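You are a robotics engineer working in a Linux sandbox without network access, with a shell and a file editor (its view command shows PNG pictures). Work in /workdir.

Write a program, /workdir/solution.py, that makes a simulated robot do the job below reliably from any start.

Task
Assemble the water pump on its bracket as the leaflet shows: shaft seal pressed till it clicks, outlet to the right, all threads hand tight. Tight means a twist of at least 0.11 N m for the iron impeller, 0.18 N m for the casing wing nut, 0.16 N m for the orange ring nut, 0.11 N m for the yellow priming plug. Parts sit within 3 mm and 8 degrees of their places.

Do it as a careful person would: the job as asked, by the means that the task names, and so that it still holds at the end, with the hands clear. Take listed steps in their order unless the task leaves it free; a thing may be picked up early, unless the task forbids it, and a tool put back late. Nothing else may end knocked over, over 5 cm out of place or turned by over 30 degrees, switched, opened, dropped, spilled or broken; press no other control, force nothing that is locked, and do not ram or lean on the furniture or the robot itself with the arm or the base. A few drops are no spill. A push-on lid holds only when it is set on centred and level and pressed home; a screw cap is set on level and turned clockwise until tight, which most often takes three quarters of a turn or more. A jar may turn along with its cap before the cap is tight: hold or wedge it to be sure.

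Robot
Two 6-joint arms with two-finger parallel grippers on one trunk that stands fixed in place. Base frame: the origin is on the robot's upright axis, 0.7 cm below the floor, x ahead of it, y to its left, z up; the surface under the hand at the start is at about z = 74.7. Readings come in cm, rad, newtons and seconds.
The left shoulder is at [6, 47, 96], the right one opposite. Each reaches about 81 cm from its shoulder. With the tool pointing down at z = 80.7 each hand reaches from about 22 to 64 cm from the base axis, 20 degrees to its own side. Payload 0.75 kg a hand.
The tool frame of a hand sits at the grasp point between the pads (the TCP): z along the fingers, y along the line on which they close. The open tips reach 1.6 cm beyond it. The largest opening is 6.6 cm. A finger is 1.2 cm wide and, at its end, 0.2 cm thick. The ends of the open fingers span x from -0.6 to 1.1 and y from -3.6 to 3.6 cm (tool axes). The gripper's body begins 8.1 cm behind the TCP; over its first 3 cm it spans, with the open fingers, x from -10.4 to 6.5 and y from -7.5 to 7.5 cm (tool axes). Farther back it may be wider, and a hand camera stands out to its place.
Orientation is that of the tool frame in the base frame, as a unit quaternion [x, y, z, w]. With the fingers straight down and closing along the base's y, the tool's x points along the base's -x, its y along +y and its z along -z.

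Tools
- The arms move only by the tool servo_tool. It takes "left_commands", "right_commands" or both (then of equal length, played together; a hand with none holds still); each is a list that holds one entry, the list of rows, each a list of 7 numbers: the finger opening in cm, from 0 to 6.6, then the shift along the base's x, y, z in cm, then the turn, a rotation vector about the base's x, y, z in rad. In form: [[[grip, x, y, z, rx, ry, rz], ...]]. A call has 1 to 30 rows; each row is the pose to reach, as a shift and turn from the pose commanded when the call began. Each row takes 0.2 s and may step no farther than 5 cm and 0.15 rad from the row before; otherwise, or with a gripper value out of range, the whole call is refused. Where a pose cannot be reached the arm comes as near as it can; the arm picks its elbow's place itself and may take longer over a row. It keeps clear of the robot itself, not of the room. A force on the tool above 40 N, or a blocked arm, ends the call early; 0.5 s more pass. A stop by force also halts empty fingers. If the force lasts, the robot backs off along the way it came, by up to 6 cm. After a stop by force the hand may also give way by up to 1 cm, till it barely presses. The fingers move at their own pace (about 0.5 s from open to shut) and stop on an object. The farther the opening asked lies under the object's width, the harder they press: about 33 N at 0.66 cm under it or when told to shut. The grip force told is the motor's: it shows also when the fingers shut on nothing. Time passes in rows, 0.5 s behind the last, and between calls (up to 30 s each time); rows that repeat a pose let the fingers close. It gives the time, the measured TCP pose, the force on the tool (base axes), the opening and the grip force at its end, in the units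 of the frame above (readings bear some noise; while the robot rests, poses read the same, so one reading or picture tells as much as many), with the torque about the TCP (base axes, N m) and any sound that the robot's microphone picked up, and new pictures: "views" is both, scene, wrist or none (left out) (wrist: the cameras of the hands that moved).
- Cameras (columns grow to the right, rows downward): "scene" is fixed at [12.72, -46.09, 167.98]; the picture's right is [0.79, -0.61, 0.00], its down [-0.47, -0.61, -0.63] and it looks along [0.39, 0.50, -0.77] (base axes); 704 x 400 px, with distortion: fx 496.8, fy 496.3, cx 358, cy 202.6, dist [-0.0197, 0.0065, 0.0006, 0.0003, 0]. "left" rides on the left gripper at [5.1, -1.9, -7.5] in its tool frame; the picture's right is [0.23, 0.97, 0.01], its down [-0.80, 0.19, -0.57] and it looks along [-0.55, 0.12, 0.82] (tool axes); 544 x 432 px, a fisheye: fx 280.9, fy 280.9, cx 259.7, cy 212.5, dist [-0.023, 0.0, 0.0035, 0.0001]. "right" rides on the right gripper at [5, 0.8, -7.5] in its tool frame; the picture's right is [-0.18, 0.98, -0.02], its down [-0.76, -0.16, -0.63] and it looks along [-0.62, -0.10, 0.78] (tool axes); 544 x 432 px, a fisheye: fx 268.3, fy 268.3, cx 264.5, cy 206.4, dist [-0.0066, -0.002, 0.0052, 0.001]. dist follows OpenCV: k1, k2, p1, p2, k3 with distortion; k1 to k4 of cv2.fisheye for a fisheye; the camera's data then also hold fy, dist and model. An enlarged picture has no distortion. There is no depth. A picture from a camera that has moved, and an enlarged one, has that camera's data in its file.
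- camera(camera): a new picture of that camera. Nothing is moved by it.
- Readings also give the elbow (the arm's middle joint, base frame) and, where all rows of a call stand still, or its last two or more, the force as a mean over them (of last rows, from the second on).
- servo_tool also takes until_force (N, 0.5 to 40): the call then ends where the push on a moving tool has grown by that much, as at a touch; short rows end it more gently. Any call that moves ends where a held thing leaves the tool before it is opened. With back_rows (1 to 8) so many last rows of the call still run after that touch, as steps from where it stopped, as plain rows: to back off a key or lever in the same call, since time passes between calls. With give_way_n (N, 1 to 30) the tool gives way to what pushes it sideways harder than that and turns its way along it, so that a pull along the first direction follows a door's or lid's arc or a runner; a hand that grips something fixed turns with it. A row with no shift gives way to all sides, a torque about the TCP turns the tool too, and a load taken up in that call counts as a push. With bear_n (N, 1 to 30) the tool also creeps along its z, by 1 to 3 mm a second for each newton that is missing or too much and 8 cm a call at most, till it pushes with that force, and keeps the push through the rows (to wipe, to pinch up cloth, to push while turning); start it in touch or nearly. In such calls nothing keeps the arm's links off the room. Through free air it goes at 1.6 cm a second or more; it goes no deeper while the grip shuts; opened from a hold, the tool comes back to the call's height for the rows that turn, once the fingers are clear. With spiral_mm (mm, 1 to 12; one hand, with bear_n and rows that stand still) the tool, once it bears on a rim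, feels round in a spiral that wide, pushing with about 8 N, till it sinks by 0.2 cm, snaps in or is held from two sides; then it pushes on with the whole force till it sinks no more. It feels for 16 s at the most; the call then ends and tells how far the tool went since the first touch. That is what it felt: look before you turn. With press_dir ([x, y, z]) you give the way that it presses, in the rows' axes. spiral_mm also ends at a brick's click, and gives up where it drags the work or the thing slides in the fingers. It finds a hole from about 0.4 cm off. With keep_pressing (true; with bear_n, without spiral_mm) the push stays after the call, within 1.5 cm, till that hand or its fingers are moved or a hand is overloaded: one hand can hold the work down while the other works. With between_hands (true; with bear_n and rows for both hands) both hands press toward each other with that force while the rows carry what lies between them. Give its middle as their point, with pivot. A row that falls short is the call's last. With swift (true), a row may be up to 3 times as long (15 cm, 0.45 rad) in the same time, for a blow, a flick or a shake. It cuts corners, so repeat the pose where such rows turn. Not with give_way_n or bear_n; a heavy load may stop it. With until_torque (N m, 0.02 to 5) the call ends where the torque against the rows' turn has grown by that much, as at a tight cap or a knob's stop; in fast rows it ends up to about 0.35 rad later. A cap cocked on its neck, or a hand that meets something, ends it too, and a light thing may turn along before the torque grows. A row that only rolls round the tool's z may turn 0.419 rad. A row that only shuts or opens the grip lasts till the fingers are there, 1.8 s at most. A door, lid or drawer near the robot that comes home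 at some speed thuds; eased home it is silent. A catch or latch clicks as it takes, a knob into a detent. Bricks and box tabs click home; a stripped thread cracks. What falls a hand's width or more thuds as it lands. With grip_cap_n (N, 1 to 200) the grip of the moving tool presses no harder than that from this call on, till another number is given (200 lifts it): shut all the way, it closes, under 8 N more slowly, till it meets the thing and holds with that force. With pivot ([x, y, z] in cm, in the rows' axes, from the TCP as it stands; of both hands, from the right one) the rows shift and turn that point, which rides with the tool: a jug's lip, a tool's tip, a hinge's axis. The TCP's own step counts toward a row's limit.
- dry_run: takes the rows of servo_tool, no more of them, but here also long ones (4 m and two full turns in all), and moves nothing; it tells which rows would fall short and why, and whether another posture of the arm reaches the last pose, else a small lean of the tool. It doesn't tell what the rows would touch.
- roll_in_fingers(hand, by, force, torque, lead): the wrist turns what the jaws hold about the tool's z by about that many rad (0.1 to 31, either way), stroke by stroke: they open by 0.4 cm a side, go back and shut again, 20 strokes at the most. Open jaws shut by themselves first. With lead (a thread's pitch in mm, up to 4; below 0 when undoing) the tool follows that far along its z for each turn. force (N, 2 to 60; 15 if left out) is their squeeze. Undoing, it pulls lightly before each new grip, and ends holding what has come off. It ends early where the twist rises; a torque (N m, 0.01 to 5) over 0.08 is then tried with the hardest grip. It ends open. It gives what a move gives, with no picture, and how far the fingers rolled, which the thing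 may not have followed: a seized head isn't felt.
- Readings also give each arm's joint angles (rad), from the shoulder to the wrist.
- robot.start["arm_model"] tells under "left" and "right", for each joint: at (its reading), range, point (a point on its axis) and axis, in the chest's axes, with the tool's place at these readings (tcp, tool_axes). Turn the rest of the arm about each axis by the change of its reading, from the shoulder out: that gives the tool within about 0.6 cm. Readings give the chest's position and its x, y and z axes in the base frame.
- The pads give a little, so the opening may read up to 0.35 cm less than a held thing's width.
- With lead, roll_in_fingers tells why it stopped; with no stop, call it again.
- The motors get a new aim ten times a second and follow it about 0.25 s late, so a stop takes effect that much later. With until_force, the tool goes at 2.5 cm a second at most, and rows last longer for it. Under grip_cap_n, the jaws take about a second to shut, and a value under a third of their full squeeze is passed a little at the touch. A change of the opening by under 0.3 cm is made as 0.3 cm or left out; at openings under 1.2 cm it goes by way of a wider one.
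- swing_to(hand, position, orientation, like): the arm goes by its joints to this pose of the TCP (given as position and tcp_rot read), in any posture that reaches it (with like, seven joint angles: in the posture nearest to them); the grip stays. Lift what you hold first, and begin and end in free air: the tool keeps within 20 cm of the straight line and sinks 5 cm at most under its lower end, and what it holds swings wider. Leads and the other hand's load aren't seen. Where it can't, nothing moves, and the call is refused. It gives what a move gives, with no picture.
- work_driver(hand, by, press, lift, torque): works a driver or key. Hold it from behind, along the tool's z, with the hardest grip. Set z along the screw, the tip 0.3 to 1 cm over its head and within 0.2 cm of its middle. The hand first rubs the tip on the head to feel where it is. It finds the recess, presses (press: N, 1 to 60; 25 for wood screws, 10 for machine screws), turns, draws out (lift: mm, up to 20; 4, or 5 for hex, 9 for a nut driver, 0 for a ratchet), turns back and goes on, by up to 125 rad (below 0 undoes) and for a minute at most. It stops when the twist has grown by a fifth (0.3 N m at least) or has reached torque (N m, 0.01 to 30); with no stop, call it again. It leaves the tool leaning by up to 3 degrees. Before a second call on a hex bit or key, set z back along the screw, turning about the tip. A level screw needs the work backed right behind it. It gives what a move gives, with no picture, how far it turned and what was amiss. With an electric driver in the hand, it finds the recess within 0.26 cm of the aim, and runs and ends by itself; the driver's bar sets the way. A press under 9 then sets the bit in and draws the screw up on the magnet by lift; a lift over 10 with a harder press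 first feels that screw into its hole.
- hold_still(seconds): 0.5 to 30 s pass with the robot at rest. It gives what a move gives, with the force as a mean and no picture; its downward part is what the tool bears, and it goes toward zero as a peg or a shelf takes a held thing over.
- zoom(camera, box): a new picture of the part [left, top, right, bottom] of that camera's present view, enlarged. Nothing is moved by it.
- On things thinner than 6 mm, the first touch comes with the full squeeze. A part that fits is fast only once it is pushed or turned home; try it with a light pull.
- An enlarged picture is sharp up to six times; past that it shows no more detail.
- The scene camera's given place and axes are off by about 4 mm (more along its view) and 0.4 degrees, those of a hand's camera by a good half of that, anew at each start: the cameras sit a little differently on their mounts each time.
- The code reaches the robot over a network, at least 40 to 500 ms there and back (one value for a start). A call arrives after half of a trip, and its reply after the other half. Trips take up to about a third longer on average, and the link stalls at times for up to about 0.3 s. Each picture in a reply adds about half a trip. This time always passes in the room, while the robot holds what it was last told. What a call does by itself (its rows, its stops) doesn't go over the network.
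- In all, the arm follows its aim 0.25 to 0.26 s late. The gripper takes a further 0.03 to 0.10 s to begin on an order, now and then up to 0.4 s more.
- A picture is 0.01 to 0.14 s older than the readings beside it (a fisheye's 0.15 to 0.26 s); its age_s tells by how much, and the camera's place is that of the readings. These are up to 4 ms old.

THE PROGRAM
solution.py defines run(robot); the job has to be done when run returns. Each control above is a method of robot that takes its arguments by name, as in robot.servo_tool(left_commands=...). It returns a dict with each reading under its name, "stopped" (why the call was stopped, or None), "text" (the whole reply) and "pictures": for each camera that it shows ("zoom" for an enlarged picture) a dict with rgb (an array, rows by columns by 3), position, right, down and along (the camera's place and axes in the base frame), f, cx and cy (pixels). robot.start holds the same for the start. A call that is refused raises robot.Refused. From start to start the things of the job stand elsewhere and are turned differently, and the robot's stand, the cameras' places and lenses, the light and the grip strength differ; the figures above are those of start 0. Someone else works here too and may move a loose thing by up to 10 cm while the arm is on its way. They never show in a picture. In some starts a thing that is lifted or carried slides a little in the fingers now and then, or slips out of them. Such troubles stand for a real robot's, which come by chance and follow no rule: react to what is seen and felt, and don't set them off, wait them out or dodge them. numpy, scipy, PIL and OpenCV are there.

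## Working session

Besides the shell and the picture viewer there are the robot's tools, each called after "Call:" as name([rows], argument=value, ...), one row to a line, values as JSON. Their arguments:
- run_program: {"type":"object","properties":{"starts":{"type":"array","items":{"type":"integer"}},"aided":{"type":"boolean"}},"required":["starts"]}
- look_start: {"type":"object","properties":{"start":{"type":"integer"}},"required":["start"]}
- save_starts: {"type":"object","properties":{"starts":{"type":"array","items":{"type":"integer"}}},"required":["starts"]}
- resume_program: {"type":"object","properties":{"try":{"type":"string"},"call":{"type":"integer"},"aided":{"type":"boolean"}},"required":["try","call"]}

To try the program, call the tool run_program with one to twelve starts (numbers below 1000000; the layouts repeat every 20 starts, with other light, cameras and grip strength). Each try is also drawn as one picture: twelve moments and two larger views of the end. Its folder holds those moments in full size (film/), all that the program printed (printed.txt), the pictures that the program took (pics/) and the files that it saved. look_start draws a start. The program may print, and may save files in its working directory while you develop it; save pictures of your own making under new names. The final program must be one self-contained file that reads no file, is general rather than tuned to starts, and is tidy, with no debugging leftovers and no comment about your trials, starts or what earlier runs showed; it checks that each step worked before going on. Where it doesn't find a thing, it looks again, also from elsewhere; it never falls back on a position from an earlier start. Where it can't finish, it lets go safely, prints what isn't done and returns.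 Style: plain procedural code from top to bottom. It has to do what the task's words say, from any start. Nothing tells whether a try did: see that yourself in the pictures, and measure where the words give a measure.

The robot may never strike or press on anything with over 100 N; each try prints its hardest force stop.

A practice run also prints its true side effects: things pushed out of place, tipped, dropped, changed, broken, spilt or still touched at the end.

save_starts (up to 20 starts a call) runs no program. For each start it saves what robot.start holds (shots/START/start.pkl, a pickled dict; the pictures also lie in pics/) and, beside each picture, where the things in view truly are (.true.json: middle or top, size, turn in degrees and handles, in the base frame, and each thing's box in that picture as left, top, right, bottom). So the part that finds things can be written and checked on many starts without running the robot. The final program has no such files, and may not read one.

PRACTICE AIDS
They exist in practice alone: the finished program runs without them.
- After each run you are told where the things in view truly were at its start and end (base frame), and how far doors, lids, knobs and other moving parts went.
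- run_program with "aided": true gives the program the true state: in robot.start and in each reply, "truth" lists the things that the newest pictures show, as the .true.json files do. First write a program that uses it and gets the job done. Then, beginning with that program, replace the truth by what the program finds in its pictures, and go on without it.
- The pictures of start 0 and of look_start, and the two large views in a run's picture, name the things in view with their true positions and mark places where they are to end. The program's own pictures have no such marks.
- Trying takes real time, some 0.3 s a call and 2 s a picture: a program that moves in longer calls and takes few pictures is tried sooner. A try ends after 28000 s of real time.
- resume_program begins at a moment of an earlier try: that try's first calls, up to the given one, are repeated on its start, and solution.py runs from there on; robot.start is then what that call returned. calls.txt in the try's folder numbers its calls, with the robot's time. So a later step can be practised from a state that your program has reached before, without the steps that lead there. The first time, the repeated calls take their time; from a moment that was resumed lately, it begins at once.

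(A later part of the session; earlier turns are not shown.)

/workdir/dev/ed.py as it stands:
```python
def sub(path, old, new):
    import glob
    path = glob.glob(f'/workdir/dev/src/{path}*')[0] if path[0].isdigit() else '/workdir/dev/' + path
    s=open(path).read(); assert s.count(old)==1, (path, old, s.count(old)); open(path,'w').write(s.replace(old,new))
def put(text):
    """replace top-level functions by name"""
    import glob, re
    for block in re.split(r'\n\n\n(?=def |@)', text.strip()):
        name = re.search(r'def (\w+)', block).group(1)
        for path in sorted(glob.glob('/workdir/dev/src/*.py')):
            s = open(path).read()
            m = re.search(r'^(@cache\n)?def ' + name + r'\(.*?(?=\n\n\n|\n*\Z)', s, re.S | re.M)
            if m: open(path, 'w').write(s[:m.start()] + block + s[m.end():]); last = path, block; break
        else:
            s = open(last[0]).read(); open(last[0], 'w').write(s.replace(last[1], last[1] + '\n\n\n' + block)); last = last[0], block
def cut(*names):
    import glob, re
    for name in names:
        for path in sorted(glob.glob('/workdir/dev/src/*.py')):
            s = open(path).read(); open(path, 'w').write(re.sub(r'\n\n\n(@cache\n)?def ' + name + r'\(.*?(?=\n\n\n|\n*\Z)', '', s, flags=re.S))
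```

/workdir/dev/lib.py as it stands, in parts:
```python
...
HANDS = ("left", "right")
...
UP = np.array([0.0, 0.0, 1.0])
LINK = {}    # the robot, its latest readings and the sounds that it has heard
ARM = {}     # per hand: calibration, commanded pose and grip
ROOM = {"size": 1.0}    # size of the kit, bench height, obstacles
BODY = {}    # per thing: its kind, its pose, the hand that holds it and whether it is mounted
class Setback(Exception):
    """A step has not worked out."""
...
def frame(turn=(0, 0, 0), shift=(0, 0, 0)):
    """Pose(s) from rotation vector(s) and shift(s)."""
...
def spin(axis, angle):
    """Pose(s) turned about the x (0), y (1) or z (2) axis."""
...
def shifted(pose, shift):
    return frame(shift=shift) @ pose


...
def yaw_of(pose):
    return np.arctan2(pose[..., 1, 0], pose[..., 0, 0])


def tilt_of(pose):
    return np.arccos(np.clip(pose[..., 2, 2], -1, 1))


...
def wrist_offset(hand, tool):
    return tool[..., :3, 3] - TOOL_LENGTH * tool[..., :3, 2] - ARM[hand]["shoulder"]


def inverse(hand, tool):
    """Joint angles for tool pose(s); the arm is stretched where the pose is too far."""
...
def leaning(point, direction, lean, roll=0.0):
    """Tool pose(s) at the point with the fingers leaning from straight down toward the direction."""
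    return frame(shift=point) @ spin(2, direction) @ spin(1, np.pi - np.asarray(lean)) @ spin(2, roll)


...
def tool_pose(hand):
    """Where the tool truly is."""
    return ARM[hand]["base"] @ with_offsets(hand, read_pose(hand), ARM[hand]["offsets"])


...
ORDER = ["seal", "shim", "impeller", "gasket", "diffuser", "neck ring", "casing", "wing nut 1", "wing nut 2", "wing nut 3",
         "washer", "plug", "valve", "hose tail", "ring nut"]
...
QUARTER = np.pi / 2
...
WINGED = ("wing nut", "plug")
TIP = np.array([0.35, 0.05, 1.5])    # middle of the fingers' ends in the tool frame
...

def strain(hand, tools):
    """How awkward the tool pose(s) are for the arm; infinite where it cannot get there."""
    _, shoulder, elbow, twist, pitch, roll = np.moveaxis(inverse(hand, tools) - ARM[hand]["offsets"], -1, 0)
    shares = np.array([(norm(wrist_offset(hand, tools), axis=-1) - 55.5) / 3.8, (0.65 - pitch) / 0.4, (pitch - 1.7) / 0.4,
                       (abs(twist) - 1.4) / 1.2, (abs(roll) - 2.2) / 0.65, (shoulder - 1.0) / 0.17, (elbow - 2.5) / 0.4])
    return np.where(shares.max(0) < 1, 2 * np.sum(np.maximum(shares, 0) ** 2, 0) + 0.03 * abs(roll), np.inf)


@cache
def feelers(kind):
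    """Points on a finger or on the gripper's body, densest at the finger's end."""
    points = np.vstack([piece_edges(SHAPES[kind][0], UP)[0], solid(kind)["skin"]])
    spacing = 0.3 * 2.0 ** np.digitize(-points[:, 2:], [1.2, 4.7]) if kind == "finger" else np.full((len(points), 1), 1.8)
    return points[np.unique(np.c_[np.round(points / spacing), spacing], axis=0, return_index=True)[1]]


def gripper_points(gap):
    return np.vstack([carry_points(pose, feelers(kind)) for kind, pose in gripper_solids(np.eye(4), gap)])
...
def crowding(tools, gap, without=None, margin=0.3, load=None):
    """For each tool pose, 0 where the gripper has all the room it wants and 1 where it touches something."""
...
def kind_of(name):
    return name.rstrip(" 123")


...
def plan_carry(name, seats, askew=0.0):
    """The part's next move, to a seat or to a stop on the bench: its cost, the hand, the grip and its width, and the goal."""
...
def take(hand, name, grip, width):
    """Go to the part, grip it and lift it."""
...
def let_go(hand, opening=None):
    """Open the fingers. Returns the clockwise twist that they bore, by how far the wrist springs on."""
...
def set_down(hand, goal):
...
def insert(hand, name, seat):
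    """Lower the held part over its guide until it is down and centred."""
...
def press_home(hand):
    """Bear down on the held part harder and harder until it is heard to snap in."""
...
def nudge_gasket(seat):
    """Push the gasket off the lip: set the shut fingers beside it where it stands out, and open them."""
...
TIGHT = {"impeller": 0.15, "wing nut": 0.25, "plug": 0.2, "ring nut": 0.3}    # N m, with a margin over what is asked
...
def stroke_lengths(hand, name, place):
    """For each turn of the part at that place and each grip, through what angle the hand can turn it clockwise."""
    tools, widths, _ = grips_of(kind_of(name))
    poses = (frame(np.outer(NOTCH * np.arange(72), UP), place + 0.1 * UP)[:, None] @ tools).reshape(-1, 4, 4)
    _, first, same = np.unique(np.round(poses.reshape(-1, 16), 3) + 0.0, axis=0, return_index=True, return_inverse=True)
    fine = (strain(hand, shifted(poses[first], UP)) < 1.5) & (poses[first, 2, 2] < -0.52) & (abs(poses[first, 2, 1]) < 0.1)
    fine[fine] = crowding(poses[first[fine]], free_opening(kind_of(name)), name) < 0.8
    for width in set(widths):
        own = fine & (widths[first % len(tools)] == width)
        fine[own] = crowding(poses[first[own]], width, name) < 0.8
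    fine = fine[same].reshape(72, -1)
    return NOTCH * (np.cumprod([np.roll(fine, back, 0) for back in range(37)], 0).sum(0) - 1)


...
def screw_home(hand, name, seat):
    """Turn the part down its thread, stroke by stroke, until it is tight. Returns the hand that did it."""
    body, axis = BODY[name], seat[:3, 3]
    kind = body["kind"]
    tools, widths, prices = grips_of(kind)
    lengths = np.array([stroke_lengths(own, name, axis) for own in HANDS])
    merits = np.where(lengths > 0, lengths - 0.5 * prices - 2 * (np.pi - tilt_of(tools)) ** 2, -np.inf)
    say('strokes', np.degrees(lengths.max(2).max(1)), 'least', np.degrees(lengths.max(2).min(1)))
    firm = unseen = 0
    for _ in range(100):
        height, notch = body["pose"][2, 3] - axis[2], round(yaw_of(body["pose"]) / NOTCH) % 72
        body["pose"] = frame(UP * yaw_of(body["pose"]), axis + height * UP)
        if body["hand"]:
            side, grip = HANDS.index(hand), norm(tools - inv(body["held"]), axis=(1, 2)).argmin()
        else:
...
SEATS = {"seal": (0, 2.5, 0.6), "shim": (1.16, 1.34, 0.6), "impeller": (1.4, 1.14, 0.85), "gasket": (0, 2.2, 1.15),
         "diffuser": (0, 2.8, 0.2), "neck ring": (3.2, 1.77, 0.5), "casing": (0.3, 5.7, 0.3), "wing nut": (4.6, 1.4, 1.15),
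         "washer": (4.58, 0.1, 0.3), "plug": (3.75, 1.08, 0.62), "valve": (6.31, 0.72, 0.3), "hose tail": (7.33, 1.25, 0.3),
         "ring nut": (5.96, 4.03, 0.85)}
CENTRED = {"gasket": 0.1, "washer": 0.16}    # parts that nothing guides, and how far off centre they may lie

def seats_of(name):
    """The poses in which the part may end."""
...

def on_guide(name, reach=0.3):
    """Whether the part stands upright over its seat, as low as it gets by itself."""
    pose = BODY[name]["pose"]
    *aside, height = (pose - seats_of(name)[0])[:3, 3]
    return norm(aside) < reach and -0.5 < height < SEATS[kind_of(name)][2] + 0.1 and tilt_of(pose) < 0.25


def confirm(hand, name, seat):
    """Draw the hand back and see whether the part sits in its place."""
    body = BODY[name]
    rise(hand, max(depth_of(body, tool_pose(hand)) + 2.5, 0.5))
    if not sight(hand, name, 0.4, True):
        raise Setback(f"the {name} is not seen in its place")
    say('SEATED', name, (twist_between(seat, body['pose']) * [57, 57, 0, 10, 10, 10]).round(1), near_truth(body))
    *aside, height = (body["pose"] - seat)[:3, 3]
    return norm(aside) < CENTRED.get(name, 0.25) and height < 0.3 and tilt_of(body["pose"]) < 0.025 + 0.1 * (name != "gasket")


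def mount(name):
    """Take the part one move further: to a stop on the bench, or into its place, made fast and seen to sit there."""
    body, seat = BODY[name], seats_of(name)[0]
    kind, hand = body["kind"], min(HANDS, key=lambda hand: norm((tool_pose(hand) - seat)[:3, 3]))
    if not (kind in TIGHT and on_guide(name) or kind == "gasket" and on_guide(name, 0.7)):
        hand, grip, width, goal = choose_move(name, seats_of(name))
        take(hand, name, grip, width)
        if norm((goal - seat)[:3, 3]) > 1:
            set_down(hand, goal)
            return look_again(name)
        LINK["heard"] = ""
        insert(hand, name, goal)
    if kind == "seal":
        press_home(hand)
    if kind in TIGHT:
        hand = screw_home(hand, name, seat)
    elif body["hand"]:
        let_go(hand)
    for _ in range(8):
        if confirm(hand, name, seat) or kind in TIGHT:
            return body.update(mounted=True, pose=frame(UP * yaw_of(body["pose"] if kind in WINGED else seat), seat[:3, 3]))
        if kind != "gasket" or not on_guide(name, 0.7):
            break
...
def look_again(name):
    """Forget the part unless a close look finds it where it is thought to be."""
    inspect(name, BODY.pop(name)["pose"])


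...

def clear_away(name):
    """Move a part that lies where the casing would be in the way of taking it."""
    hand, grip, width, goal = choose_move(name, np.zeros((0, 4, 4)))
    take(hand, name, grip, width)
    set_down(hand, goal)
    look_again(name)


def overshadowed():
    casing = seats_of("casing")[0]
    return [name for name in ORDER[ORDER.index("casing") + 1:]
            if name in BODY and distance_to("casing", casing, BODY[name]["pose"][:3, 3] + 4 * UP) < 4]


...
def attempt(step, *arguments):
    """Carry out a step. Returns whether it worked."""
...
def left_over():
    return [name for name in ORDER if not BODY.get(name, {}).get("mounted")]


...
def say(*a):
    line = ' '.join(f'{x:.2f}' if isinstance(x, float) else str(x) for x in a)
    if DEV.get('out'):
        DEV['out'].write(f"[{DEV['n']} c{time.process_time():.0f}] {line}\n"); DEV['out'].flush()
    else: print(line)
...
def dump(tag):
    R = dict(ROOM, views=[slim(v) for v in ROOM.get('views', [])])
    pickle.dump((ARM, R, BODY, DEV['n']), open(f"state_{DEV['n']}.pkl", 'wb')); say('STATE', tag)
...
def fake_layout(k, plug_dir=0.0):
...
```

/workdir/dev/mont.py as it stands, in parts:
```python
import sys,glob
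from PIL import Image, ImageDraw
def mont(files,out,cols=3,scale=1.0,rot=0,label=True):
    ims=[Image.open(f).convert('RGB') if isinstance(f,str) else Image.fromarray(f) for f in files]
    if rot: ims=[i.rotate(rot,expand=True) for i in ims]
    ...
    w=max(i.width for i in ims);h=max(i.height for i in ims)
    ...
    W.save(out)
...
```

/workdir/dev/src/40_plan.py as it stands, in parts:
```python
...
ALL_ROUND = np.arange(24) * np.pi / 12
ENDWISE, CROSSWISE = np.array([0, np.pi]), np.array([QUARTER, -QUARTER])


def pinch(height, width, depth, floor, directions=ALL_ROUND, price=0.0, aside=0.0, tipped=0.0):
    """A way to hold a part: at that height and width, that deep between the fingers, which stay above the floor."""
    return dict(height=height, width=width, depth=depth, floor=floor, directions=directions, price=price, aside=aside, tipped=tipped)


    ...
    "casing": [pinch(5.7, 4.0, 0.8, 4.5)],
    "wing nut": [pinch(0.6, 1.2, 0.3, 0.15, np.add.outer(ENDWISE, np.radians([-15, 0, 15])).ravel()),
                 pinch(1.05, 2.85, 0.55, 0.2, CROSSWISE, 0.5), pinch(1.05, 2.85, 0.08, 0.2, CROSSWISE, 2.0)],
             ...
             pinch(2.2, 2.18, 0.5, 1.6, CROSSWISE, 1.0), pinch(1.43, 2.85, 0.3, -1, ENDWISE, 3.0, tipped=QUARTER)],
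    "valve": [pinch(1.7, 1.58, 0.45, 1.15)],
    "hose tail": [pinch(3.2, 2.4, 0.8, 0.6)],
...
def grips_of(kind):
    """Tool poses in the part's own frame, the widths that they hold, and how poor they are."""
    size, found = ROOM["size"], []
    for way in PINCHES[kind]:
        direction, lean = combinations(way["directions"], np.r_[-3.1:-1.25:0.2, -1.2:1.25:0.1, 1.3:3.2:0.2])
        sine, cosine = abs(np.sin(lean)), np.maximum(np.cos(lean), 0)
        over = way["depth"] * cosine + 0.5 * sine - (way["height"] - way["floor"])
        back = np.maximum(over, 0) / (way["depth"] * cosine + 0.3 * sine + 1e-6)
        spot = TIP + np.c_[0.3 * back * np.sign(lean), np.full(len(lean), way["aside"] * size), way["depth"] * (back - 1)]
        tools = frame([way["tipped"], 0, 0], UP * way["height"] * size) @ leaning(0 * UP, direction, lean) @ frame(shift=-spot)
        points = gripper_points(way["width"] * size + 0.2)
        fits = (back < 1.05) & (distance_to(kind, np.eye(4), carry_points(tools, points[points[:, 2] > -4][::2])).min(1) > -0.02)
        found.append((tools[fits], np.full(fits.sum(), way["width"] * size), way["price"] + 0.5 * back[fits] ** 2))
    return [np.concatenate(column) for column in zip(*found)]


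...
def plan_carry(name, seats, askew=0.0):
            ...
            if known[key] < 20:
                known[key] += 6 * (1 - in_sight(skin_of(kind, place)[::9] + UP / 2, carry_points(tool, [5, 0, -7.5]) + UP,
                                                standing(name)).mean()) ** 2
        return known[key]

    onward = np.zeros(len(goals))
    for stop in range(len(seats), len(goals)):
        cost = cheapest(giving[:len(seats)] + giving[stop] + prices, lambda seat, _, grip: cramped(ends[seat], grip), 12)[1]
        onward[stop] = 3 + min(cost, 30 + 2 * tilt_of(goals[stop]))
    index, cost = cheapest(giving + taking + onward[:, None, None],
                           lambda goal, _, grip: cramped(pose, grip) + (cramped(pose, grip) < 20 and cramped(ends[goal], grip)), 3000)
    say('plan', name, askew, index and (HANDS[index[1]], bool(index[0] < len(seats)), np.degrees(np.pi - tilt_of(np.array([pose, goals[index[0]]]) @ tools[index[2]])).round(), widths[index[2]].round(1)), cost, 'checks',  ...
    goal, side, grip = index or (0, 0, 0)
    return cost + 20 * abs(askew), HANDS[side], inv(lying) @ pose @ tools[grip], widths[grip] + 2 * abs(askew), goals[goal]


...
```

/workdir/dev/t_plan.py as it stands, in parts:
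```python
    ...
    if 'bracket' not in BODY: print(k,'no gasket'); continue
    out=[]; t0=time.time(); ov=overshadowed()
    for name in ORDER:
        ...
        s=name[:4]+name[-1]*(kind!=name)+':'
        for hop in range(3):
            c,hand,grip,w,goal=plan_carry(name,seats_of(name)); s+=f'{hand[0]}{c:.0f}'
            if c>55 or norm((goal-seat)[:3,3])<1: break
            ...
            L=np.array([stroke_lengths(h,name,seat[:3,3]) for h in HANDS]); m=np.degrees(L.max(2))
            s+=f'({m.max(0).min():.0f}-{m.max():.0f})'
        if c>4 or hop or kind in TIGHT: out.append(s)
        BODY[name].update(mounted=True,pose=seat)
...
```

```bash
cd /workdir/dev; cat > t.py <<'E'
from lib import *
for k,name in [(13,'casing'),(16,'wing nut 1'),(17,'plug'),(11,'neck ring'),(14,'wing nut 1'),(19,'wing nut 3'),(19,'wing nut 1'),(6,'wing nut 2'),(8,'wing nut 1'),(1,'wing nut 2')]:
    fake_layout(k,k*1.0); p=BODY[name]['pose']; B=BODY['bracket']['pose']
    print(k,name,(p[:3,3]-UP*ROOM['bench']).round(1),'rel',(inv(B)@p)[:2,3].round(1),'dist',[norm((p[:3,3]-ARM[h]['shoulder'])[:2]).round() for h in HANDS],[(n,norm((b['pose']-p)[:2,3]).round(1)) for n,b in BODY.items() if 0<norm((b['pose']-p)[:2,3])<8],end=' ')
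    plan_carry(name,np.zeros((0,4,4)))
far=[]
for k in range(20):
    fake_layout(k)
    far+=[(round(min(norm((b['pose'][:3,3]-ARM[h]['shoulder'])[:2]) for h in HANDS),1),k,n) for n,b in BODY.items()]
print(sorted(far)[-14:])
E
python3 t.py | sed 's/np.float64//g'
```

```text
13 casing [67.   4.2  0. ] rel [13.8 14.7] dist [(75.0), (80.0)] [] plan casing 0.00 None inf checks 0
16 wing nut 1 [ 77.8 -31.9  -0. ] rel [ 25.9 -22. ] dist [(107.0), (73.0)] [] plan wing nut 1 0.00 None inf checks 0
17 plug [63.4  2.1  1.1] rel [10.5  5.8] dist [(73.0), (76.0)] [] plan plug 0.00 None inf checks 0
11 neck ring [47.7 52.4 -0.5] rel [ 0.5 44.5] dist [(42.0), (108.0)] [] plan neck ring 0.00 ('left', False, array([17., 17.]), (4.5)) 65.63 checks 260
14 wing nut 1 [ 66.2 -10.6   0. ] rel [14.8  0.1] dist [(83.0), (70.0)] [] plan wing nut 1 0.00 ('right', False, array([46., 46.]), (2.8)) 56.00 checks 6
19 wing nut 3 [ 40.6 -11.5   0.2] rel [-5.9 -0.9] dist [(68.0), (50.0)] [('bracket', (6.0))] plan wing nut 3 0.00 ('right', False, array([0., 0.]), (2.8)) 81.45 checks 154
19 wing nut 1 [ 45.  -19.8  -0.2] rel [-1.  -8.9] dist [(77.0), (48.0)] [] plan wing nut 1 0.00 ('right', False, array([0., 0.]), (1.2)) 33.12 checks 4
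6 wing nut 2 [ 53.  -12.7   0.7] rel [ 2.9 -5.9] dist [(76.0), (58.0)] [('bracket', (6.6))] plan wing nut 2 0.00 ('right', False, array([29., 29.]), (1.2)) 34.08 checks 5
8 wing nut 1 [61.3 -6.3  0. ] rel [ 8.7 -5.6] dist [(77.0), (69.0)] [] plan wing nut 1 0.00 ('right', False, array([52., 52.]), (1.2)) 51.19 checks 10
1 wing nut 2 [53.9  1.   0.5] rel [ 4.7 -6.5] dist [(66.0), (68.0)] [] plan wing nut 2 0.00 ('right', False, array([34., 34.]), (1.2)) 35.18 checks 16
[((69.3), 19, 'seal'), ((69.7), 10, 'seal'), ((69.9), 8, 'seal'), ((70.3), 14, 'wing nut 1'), ((70.4), 15, 'hose tail'), ((70.5), 17, 'wing nut 1'), ((71.0), 18, 'diffuser'), ((71.2), 0, 'plug'), ((71.2), 1, 'diffuser'), ((71.5), 13, 'ring nut'), ((71.7), 12, 'seal'), ((72.3), 17, 'plug'), ((73.4), 16, 'wing nut 1'), ((74.5), 13, 'casing')]
```

```bash
cd /workdir/dev; cat > t.py <<'E'
from lib import *
for k,name in [(0,'wing nut 2'),(8,'wing nut 2'),(15,'wing nut 2'),(15,'plug')]:
    fake_layout(k)
    for n in ORDER:
        if n==name: break
        BODY[n]=dict(kind=kind_of(n),hand=None,mounted=True,pose=seats_of(n)[0])
    seat=seats_of(name)[0][:3,3]; print(k,name,seat.round(1),[norm((seat-ARM[h]['shoulder'])[:2]).round(1).item() for h in HANDS])
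    D=np.radians(np.arange(-150,150,5)); L=np.arange(0,1.15,.1)
    for h in HANDS:
      for gap,z in ((0,0),(1.2,.4),(2.2,.4),(2.85,.7),(3.85,.7),(3.85,1.1)) if name!='plug' else ((0,1.8),(.5,1.9),(3.2,1.9)):
        row=''
        for d in D:
            T=np.concatenate([leaning(seat+z*UP,d,L,r)@frame(shift=-TIP) for r in (0,np.pi)])
            ok=strain(h,shifted(T,UP))<(2.0)
            c=crowding(T[ok],gap,name).min() if ok.any() and gap else 0 if ok.any() else 9
            row+='#' if c<.8 else '+' if c<.95 else '.' if c<9 else ' '
        print(h[0],f'{gap:4}',z,row)
E
python3 t.py
```

```text
0 wing nut 2 [53.8 -0.4 82.6] [67.3, 66.7]
l    0 0            #####################                            
l  1.2 0.4            +##################+.                            
l  2.2 0.4            ####+##############+.                            
l 2.85 0.7            ####+###############.                            
l 3.85 0.7            #....###############.                            
l 3.85 1.1            #+###################                            
r    0 0                             ######################          
r  1.2 0.4                             .#+##################+          
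r  2.2 0.4                             .#+###################          
r 2.85 0.7                             .#####################          
r 3.85 0.7                             .#####################          
r 3.85 1.1                             +######################         
8 wing nut 2 [58.  -3.2 82.1] [72.3, 68.0]
l    0 0                ##############                               
l  1.2 0.4                ......##++....                               
l  2.2 0.4                ......###+....                               
l 2.85 0.7               .....+######...                               
l 3.85 0.7               .....+######...                               
l 3.85 1.1               ...#########+..                               
r    0 0                             #####################           
r  1.2 0.4                             ...################++           
r  2.2 0.4                             ...+++###############           
r 2.85 0.7                             ...#++###############           
r 3.85 0.7                             ...++.###############           
r 3.85 1.1                             .+###################           
15 wing nut 2 [60.5  1.3 82.4] [71.1, 72.8]
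l    0 0               #################                             
l  1.2 0.4               ....+########....                             
l  2.2 0.4               ....+########....                             
l 2.85 0.7               ....#########....                             
l 3.85 0.7               ....#########....                             
l 3.85 1.1               ..+############..                             
r    0 0                                 ##############              
r  1.2 0.4                                 .++++++++++++.              
r  2.2 0.4                                 ..+###########              
r 2.85 0.7                                 ...###########              
r 3.85 0.7                                 ....+#########              
r 3.85 1.1                                 ....##########              
15 plug [55.  -1.3 81.6] [68.8, 67.0]
l    0 1.8             ###################                             
l  0.5 1.9             ###################                             
l  3.2 1.9             ###################                             
r    0 1.8                             ######################          
r  0.5 1.9                             ######################          
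r  3.2 1.9                             ######################          
```

```bash
cd /workdir/dev; cat > t.py <<'E'
from ed import *
import re
s=open('src/40_plan.py').read()
a=s.index('    "wing nut": [pinch'); b=s.index('    "valve": [pinch')
s=s[:a]+'''    "wing nut": [pinch(0.6, 1.2, 0.3, 0.15, [-20, -10, 0, 10, 20]),
                 *[pinch(0.6, 1.25, 0.3, 0.25, [-20, 20], 1.5, tipped=angle) for angle in (0.17, -0.17)],
                 pinch(1.05, 2.85, 0.55, 0.2, [90], 0.5), pinch(1.05, 2.85, 0.55, 0.2, [80, 100], 1.0),
                 *[pinch(1.05, 2.85, 0.55, 0.3, [80, 100], 2.0, tipped=angle) for angle in (0.14, -0.14)],
                 pinch(1.05, 2.85, 0.08, 0.2, [90], 2.5)],
    "washer": [pinch(0.125, 2.2, 0.125, -0.01)],
    "plug": [pinch(2.25, 0.5, 0.5, 1.6, [0]), pinch(2.5, 0.5, 0.3, 1.6, [0], 1.0), pinch(2.25, 0.75, 0.5, 1.6, [-10, 10], 1.5),
             pinch(2.2, 2.18, 0.5, 1.6, [90], 1.0), pinch(2.2, 2.18, 0.5, 1.6, [80, 100], 1.5),
             pinch(1.28, 2.25, 0.4, -1, price=2.0), pinch(1.43, 2.85, 0.3, -1, [0], 3.0, tipped=QUARTER)],
'''+s[b:]
s=s.replace('ENDWISE, CROSSWISE = np.array([0, np.pi]), np.array([QUARTER, -QUARTER])\n','')
s=s.replace('directions=ALL_ROUND, price','directions=range(0, 180, 15), price').replace('''    return dict(height=height, width''','''    directions = np.radians(np.r_[directions, np.add(directions, 180)])
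    return dict(height=height, width''')
s=s.replace('''frame([way["tipped"], 0, 0], UP * way["height"] * size) @ leaning(0 * UP, direction, lean) @ frame(shift=-spot)''',
'''(frame(np.outer(direction, UP), UP * way["height"] * size) @ spin(0, way["tipped"]) @ spin(1, np.pi - lean)
                 @ frame(shift=-spot))''')
open('src/40_plan.py','w').write(s)
put('''
def strain(hand, tools):
    """How awkward the tool pose(s) are for the arm; infinite where it cannot get there."""
    _, shoulder, elbow, twist, pitch, roll = np.moveaxis(inverse(hand, tools) - ARM[hand]["offsets"], -1, 0)
    values = np.stack([norm(wrist_offset(hand, tools), axis=-1), shoulder, elbow, abs(twist), pitch, pitch, abs(roll)], -1)
    easy, utmost = np.array([[55.5, 1.0, 2.5, 1.4, 0.65, 1.7, 2.2], [59.55, 1.21, 2.9, 2.6, 0.1, 2.1, 2.85]])
    shares = np.maximum((values - easy) / (utmost - easy), 0)
    return np.where(shares.max(-1) < 1, shares ** 2 @ [2.3, 3, 2, 2, 3.8, 2, 2] + 0.03 * abs(roll), np.inf)


def choose_move(name, seats):
    """Plan the part's next move; one that lies awkwardly may be gripped askew, so that the fingers turn it into line."""
    move = plan_carry(name, seats)
    if move[0] > 12 and (tilt_of(BODY[name]["pose"]) > 0.3 or kind_of(name) in WINGED):
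        move = min([move, *(plan_carry(name, seats, askew) for askew in (0.25, -0.25, 0.55, -0.55))], key=itemgetter(0))
    return move
''')
sub('40','onward[stop] = 3 + min(cost, 30 + 2 * tilt_of(goals[stop]))','onward[stop] = bool(len(seats)) * (3 + min(cost, 30)) + 0.3 * tilt_of(goals[stop])')
sub('40','cost + 20 * abs(askew)','cost + 15 * abs(askew)')
sub('50','place + 0.1 * UP','place + 0.15 * UP')
sub('50','UP)) < 1.5) & (poses[first, 2, 2] < -0.52) & (abs(poses[first, 2, 1]) < 0.1)','UP)) < 2.5) & (poses[first, 2, 2] < -0.52) & (abs(poses[first, 2, 1]) < 0.2)')
sub('50','name) < 0.8\n    for','name) < 0.85\n    for')
sub('50','width, name) < 0.8','width, name) < 0.85')
sub('50','lengths - 0.5 * prices','lengths - 0.4 * prices')
cut('overshadowed','clear_away')
put('''
def on_guide(name, reach=0.3):
    """Whether the part stands upright over its seat, as low as it gets by itself."""
    pose = BODY[name]["pose"]
    *aside, height = (pose - seats_of(name)[0])[:3, 3]
    return norm(aside) < reach and -0.5 < height < SEATS[kind_of(name)][2] + 0.1 and tilt_of(pose) < 0.25


def carry(name, seats=NO_SEATS):
    """Take the part to one of the seats and return the hand that holds it there, or else set it down on an empty place."""
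    cost, hand, grip, width, goal = choose_move(name, seats)
    if cost > 55:
        raise Setback(f"no grip reaches the {name}")
    take(hand, name, grip, width)
    if any(np.allclose(goal, seat) for seat in seats):
        LINK["heard"] = ""
        insert(hand, name, goal)
        return hand
    set_down(hand, goal)
    look_again(name)
    return None


def mount(name):
    """Take the part one move further: to a stop on the bench, or into its place, made fast and seen to sit there."""
    body, seat = BODY[name], seats_of(name)[0]
    kind = body["kind"]
    if kind in TIGHT and on_guide(name) or kind == "gasket" and on_guide(name, 0.7):
        hand = min(HANDS, key=lambda hand: norm((tool_pose(hand) - seat)[:3, 3]))
    elif not (hand := carry(name, seats_of(name))):
        return
    if kind == "seal":
        press_home(hand)
    if kind in TIGHT:
        hand = screw_home(hand, name, seat)
    elif body["hand"]:
        let_go(hand)
    for _ in range(8):
        if confirm(hand, name, seat) or kind in TIGHT:
            body.update(mounted=True, pose=frame(UP * yaw_of(body["pose"] if kind in WINGED else seat), seat[:3, 3]))
            return
        if kind != "gasket" or not on_guide(name, 0.7):
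            break
        hand = nudge_gasket(seat)
    raise Setback(f"the {name} does not sit in its place")


def cost_if(name, supposed):
    """How hard the part would be to take if other parts were at the supposed poses."""
    actual = {other: BODY[other] for other in supposed if other in BODY and other != name}
    BODY.update({other: dict(body, pose=supposed[other]) for other, body in actual.items()})
    cost = choose_move(name, NO_SEATS)[0]
    BODY.update(actual)
    return min(cost, 60)


def hindrances(name):
    """Loose parts that are better moved first: they bar the way to this one, or the casing would bar the way to them."""
    place = (seats_of(name)[0] if name == "casing" else BODY[name]["pose"])[:3, 3]
    near = [other for other in left_over()[1:] if other in BODY and norm(BODY[other]["pose"][:3, 3] - place) < 20]
    if name == "casing":
        pump = {other: seats_of(other)[0] for other in ("casing", "hose tail")}
        return [other for other in near if cost_if(other, pump) > cost_if(other, {}) + 2]
    cost = cost_if(name, {})
    return [other for other in near if cost > 15 and cost_if(name, {other: np.eye(4)}) + cost_if(other, {}) < cost - 8]


def assemble():
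    """Mount the parts in the leaflet's order; after a setback, look where things are and try anew."""
    tries = dict.fromkeys(ORDER, 0)
    while left_over() and tries[left_over()[0]] < 12:
        name, step = left_over()[0], mount
        if name not in BODY:
            step = find_again
        elif movable := [other for other in hindrances(name) if tries[other] < 2]:
            name, step = movable[0], carry
        tries[name] += 1
        dump(f'{name} {step.__name__}')
        if not attempt(step, name):
            attempt(free_hands)
            if name in BODY:
                attempt(look_again, name)
            if left_over()[0] == "plug" and not ("plug" in BODY and on_guide("plug")):
                attempt(check_washer)
''')
sub('60','CENTRED = {','NO_SEATS = np.zeros((0, 4, 4))\nCENTRED = {')
sub('40',"    say('plan', name, askew,","    if len(seats): say('plan', name, askew,")
sub('t_plan.py','ov=overshadowed()','ov=[]')
sub('t_plan.py','''        for hop in range(3):
            c,hand,grip,w,goal=plan_carry(''','''        for o in hindrances(name):
            m=choose_move(o,NO_SEATS); BODY[o]['pose']=m[4]; ov.append(f'{name[:4]}>{o}:{m[0]:.0f}')
        for hop in range(3):
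            c,hand,grip,w,goal=choose_move(''')
sub('t_plan.py',"s+=f'({m.max(0).min():.0f}-{m.max():.0f})'","s+=f'({m.max(0).min():.0f}-{m.max():.0f})'*bool(m.max(0).min()<60)")
sub('t_plan.py',"if c>4 or hop or kind in TIGHT:","if c>6 or hop>1 or '(' in s or kind=='plug' or len(s)>9+(kind!=name):")
E
python3 t.py; ./b e10; (python3 t_plan.py 0 1 2 3 4 5 6 7 8 9 > o0 2>&1 & python3 t_plan.py 10 11 12 13 14 15 16 17 18 19 > o1 2>&1; wait); cat o0 o1
```

```text
0 [49.  2.] wing2:r2(45-95) plug:r17l5 [] 32s
1 [49.  8.] wing2:l1(50-115) plug:r5 ['casi>wing nut 2:2'] 35s
2 [52. -8.] wing1:r1(60-115) plug:r11r4 [] 30s
3 [ 53. -18.] plug:r7 [] 35s
4 [49. -6.] plug:r9 [] 32s
5 [49. -8.] plug:r6 [] 33s
6 [51. -7.] plug:r4 ['casi>wing nut 2:1'] 30s
7 [48. -0.] plug:l6 ['casi>plug:6'] 30s
8 [53.  0.] wing1:r14l2 wing2:r3(45-85) plug:l7 [] 23s
9 [51. -4.] plug:r4 [] 27s
10 [52. -5.] plug:r6 ['casi>plug:1'] 27s
11 [47.  8.] neck:l30 plug:l12l6 [] 40s
12 [49. -1.] seal:r6 wing2:r2(55-110) plug:l9r4 [] 29s
13 [ 53. -10.] casi:l11 plug:r7r4 [] 27s
14 [52. -7.] wing1:r12(55-100) plug:r9r4 [] 29s
15 [56.  5.] wing2:l6(0-60) plug:r4(40-100) [] 16s
16 [ 51. -11.] impe:l9 wing1:r10 plug:r6 [] 32s
17 [52. -3.] wing2:r2(55-110) plug:r63 [] 23s
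18 [51. -8.] wing1:r2(55-110) plug:r7 [] 28s
19 [ 47. -11.] plug:r6r3 ['casi>wing nut 1:0', 'casi>wing nut 3:43'] 54s
```

```bash
cd /workdir/dev && ls && wc -l src/*.py && cat e10.py && cat b && cat build.sh
```

```text
__pycache__
b
ba.py
build.sh
calls.py
cam.py
devtail.py
e1.py
e10.py
e2.py
e3.py
e4.py
e5.py
e6.py
e7.py
e8.py
e9.py
ed.py
fiterr.py
fiterr2.py
kin.py
lg
lib.py
m.png
m2.png
m3.png
mont.py
o0
o1
offline.py
par
sfm.py
sh.py
src
t.py
t1.py
t2.py
t3.py
t4.py
t5.py
t6.py
t7.py
t8.py
t9.py
t_br.py
t_cal.py
t_cal2.py
t_det.py
t_f2.py
t_fing.py
t_hull.py
t_p1.py
t_p2.py
t_p3.py
t_p4.py
t_plan.py
t_servo.py
t_servo2.py
t_servo3.py
t_show.py
t_st.py
t_trim.py
trims.npy
tune.py
  254 src/10_geometry.py
  140 src/14_solids.py
   55 src/15_shapes.py
  241 src/20_motion.py
  155 src/25_fit.py
  162 src/30_calib.py
  188 src/35_find.py
   97 src/38_search.py
  125 src/40_plan.py
  208 src/45_handle.py
   95 src/50_screw.py
  188 src/60_job.py
 1908 total
def experiment(robot):
    _run(robot)
#!/bin/bash
/workdir/dev/build.sh dev/${1:-e1}.py
#!/bin/bash
# usage: build.sh [experiment file]  (no argument: final program)
cd /workdir
if [ -z "$1" ]; then cat dev/src/*.py > solution.py; else (echo 'import os; os.environ["OPENBLAS_NUM_THREADS"]="1"'; cat dev/src/*.py dev/devtail.py "$@") > solution.py; fi
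(echo 'import os; os.environ["OPENBLAS_NUM_THREADS"]="1"'; cat dev/src/*.py dev/devtail.py dev/offline.py) > dev/lib.py
python3 -m py_compile solution.py
```

```bash
cd /workdir/dev && cat src/60_job.py
```

```text
# ---------------------------------------------------------------- the job

# per kind: height of its seat over the flange; how far above the seat it meets its guide; how far above it may come to rest
SEATS = {"seal": (0, 2.5, 0.6), "shim": (1.16, 1.34, 0.6), "impeller": (1.4, 1.14, 0.85), "gasket": (0, 2.2, 1.15),
         "diffuser": (0, 2.8, 0.2), "neck ring": (3.2, 1.77, 0.5), "casing": (0.3, 5.7, 0.3), "wing nut": (4.6, 1.4, 1.15),
         "washer": (4.58, 0.1, 0.3), "plug": (3.75, 1.08, 0.62), "valve": (6.31, 0.72, 0.3), "hose tail": (7.33, 1.25, 0.3),
         "ring nut": (5.96, 4.03, 0.85)}
NO_SEATS = np.zeros((0, 4, 4))
CENTRED = {"gasket": 0.1, "washer": 0.16}    # parts that nothing guides, and how far off centre they may lie


def seats_of(name):
    """The poses in which the part may end."""
    kind = kind_of(name)
    place = UP * SEATS[kind][0] + (PORT * [1, 1, 0] if kind in ("washer", "plug") else 0)
    if kind == "wing nut":
        place = carry_points(spin(2, STUD_ANGLES[int(name[-1]) - 1]), place + [STUD_CIRCLE, 0, 0])
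    return BODY["bracket"]["pose"] @ frame(np.outer([0] if kind == "casing" else ALL_ROUND, UP), place * ROOM["size"])


def on_guide(name, reach=0.3):
    """Whether the part stands upright over its seat, as low as it gets by itself."""
    pose = BODY[name]["pose"]
    *aside, height = (pose - seats_of(name)[0])[:3, 3]
    return norm(aside) < reach and -0.5 < height < SEATS[kind_of(name)][2] + 0.1 and tilt_of(pose) < 0.25


def carry(name, seats=NO_SEATS):
    """Take the part to one of the seats and return the hand that holds it there, or else set it down on an empty place."""
    cost, hand, grip, width, goal = choose_move(name, seats)
    if cost > 55:
        raise Setback(f"no grip reaches the {name}")
    take(hand, name, grip, width)
    if any(np.allclose(goal, seat) for seat in seats):
        LINK["heard"] = ""
        insert(hand, name, goal)
        return hand
    set_down(hand, goal)
    look_again(name)
    return None


def confirm(hand, name, seat):
    """Draw the hand back and see whether the part sits in its place."""
    body = BODY[name]
    rise(hand, max(depth_of(body, tool_pose(hand)) + 2.5, 0.5))
    if not sight(hand, name, 0.4, True):
        raise Setback(f"the {name} is not seen in its place")
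    say('SEATED', name, (twist_between(seat, body['pose']) * [57, 57, 0, 10, 10, 10]).round(1), near_truth(body))
    *aside, height = (body["pose"] - seat)[:3, 3]
    return norm(aside) < CENTRED.get(name, 0.25) and height < 0.3 and tilt_of(body["pose"]) < 0.025 + 0.1 * (name != "gasket")


def mount(name):
    """Take the part one move further: to a stop on the bench, or into its place, made fast and seen to sit there."""
    body, seat = BODY[name], seats_of(name)[0]
    kind = body["kind"]
    if kind in TIGHT and on_guide(name) or kind == "gasket" and on_guide(name, 0.7):
        hand = min(HANDS, key=lambda hand: norm((tool_pose(hand) - seat)[:3, 3]))
    elif not (hand := carry(name, seats_of(name))):
        return
    if kind == "seal":
        press_home(hand)
    if kind in TIGHT:
        hand = screw_home(hand, name, seat)
    elif body["hand"]:
        let_go(hand)
    for _ in range(8):
        if confirm(hand, name, seat) or kind in TIGHT:
            body.update(mounted=True, pose=frame(UP * yaw_of(body["pose"] if kind in WINGED else seat), seat[:3, 3]))
            return
        if kind != "gasket" or not on_guide(name, 0.7):
            break
        hand = nudge_gasket(seat)
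    raise Setback(f"the {name} does not sit in its place")


def cost_if(name, supposed):
    """How hard the part would be to take if other parts were at the supposed poses."""
    actual = {other: BODY[other] for other in supposed if other in BODY and other != name}
    BODY.update({other: dict(body, pose=supposed[other]) for other, body in actual.items()})
    cost = choose_move(name, NO_SEATS)[0]
    BODY.update(actual)
    return min(cost, 60)


def hindrances(name):
    """Loose parts that are better moved first: they bar the way to this one, or the casing would bar the way to them."""
    place = (seats_of(name)[0] if name == "casing" else BODY[name]["pose"])[:3, 3]
    near = [other for other in left_over()[1:] if other in BODY and norm(BODY[other]["pose"][:3, 3] - place) < 20]
    if name == "casing":
        pump = {other: seats_of(other)[0] for other in ("casing", "hose tail")}
        return [other for other in near if cost_if(other, pump) > cost_if(other, {}) + 2]
    cost = cost_if(name, {})
    return [other for other in near if cost > 15 and cost_if(name, {other: np.eye(4)}) + cost_if(other, {}) < cost - 8]


def look_again(name):
    """Forget the part unless a close look finds it where it is thought to be."""
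    inspect(name, BODY.pop(name)["pose"])


def find_again(name):
    """Go over the whole bench again for a part that is not where it was thought to be."""
    for hand in HANDS:
        park(hand)
    views = survey("left") + survey("right")
    layer_at = layers_of(views)
    if not (search(name, views, layer_at, False) or search(name, views, layer_at, True)):
        raise Setback(f"the {name} is not to be seen")
    ROOM["edges"] = raised_edges(views)
    map_obstacles()


def lay_down(hand, name):
    """Lift the held part off the pump and put it on the bench."""
    held = BODY[name]["held"]
    BODY[name]["pose"] = tool_pose(hand) @ held
    if not rise(hand, SEATS[kind_of(name)][1] + 1):
        places = resting_poses(name)
        tools = places @ inv(held)
        set_down(hand, places[np.argmin(strain(hand, tools) + tools[:, 2, 2] + 3 * crowding(tools, gap_of(hand), name) ** 2)])


def free_hands():
    """Put down what is held, unless it is on its thread, and draw both hands up."""
    for name, body in BODY.items():
        if body["hand"] and gap_of(body["hand"]) > 0.15 and not (body["kind"] in TIGHT and on_guide(name)):
            attempt(lay_down, body["hand"], name)
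    for hand in HANDS:
        if load_of(hand) or tool_pose(hand)[2, 3] < ROOM["bench"] + 20:
            let_go(hand)
            rise(hand, 4)


def check_washer():
    """The washer lies loose until the plug is through it: see that it is still in its place."""
    before = BODY["washer"]
    look_again("washer")
    if "washer" in BODY and on_guide("washer", 0.2):
        BODY["washer"] = before


def attempt(step, *arguments):
    """Carry out a step. Returns whether it worked."""
    try:
        step(*arguments)
    except (Setback, LINK["robot"].Refused) as trouble:
        say('SETBACK', trouble)
        return False
    return True


def assemble():
    """Mount the parts in the leaflet's order; after a setback, look where things are and try anew."""
    tries = dict.fromkeys(ORDER, 0)
    while left_over() and tries[left_over()[0]] < 12:
        name, step = left_over()[0], mount
        if name not in BODY:
            step = find_again
        elif movable := [other for other in hindrances(name) if tries[other] < 2]:
            name, step = movable[0], carry
        tries[name] += 1
        dump(f'{name} {step.__name__}')
        if not attempt(step, name):
            attempt(free_hands)
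            if name in BODY:
                attempt(look_again, name)
            if left_over()[0] == "plug" and not ("plug" in BODY and on_guide("plug")):
                attempt(check_washer)


def left_over():
    return [name for name in ORDER if not BODY.get(name, {}).get("mounted")]


def run(robot):
    begin(robot)
    try:
        if any(attempt(take_stock) for _ in range(3)):
            assemble()
    finally:
        attempt(free_hands)
        for hand in HANDS:
            attempt(park, hand)
        print("Not mounted: " + ", ".join(left_over()) if left_over() else "The pump is assembled.")
```

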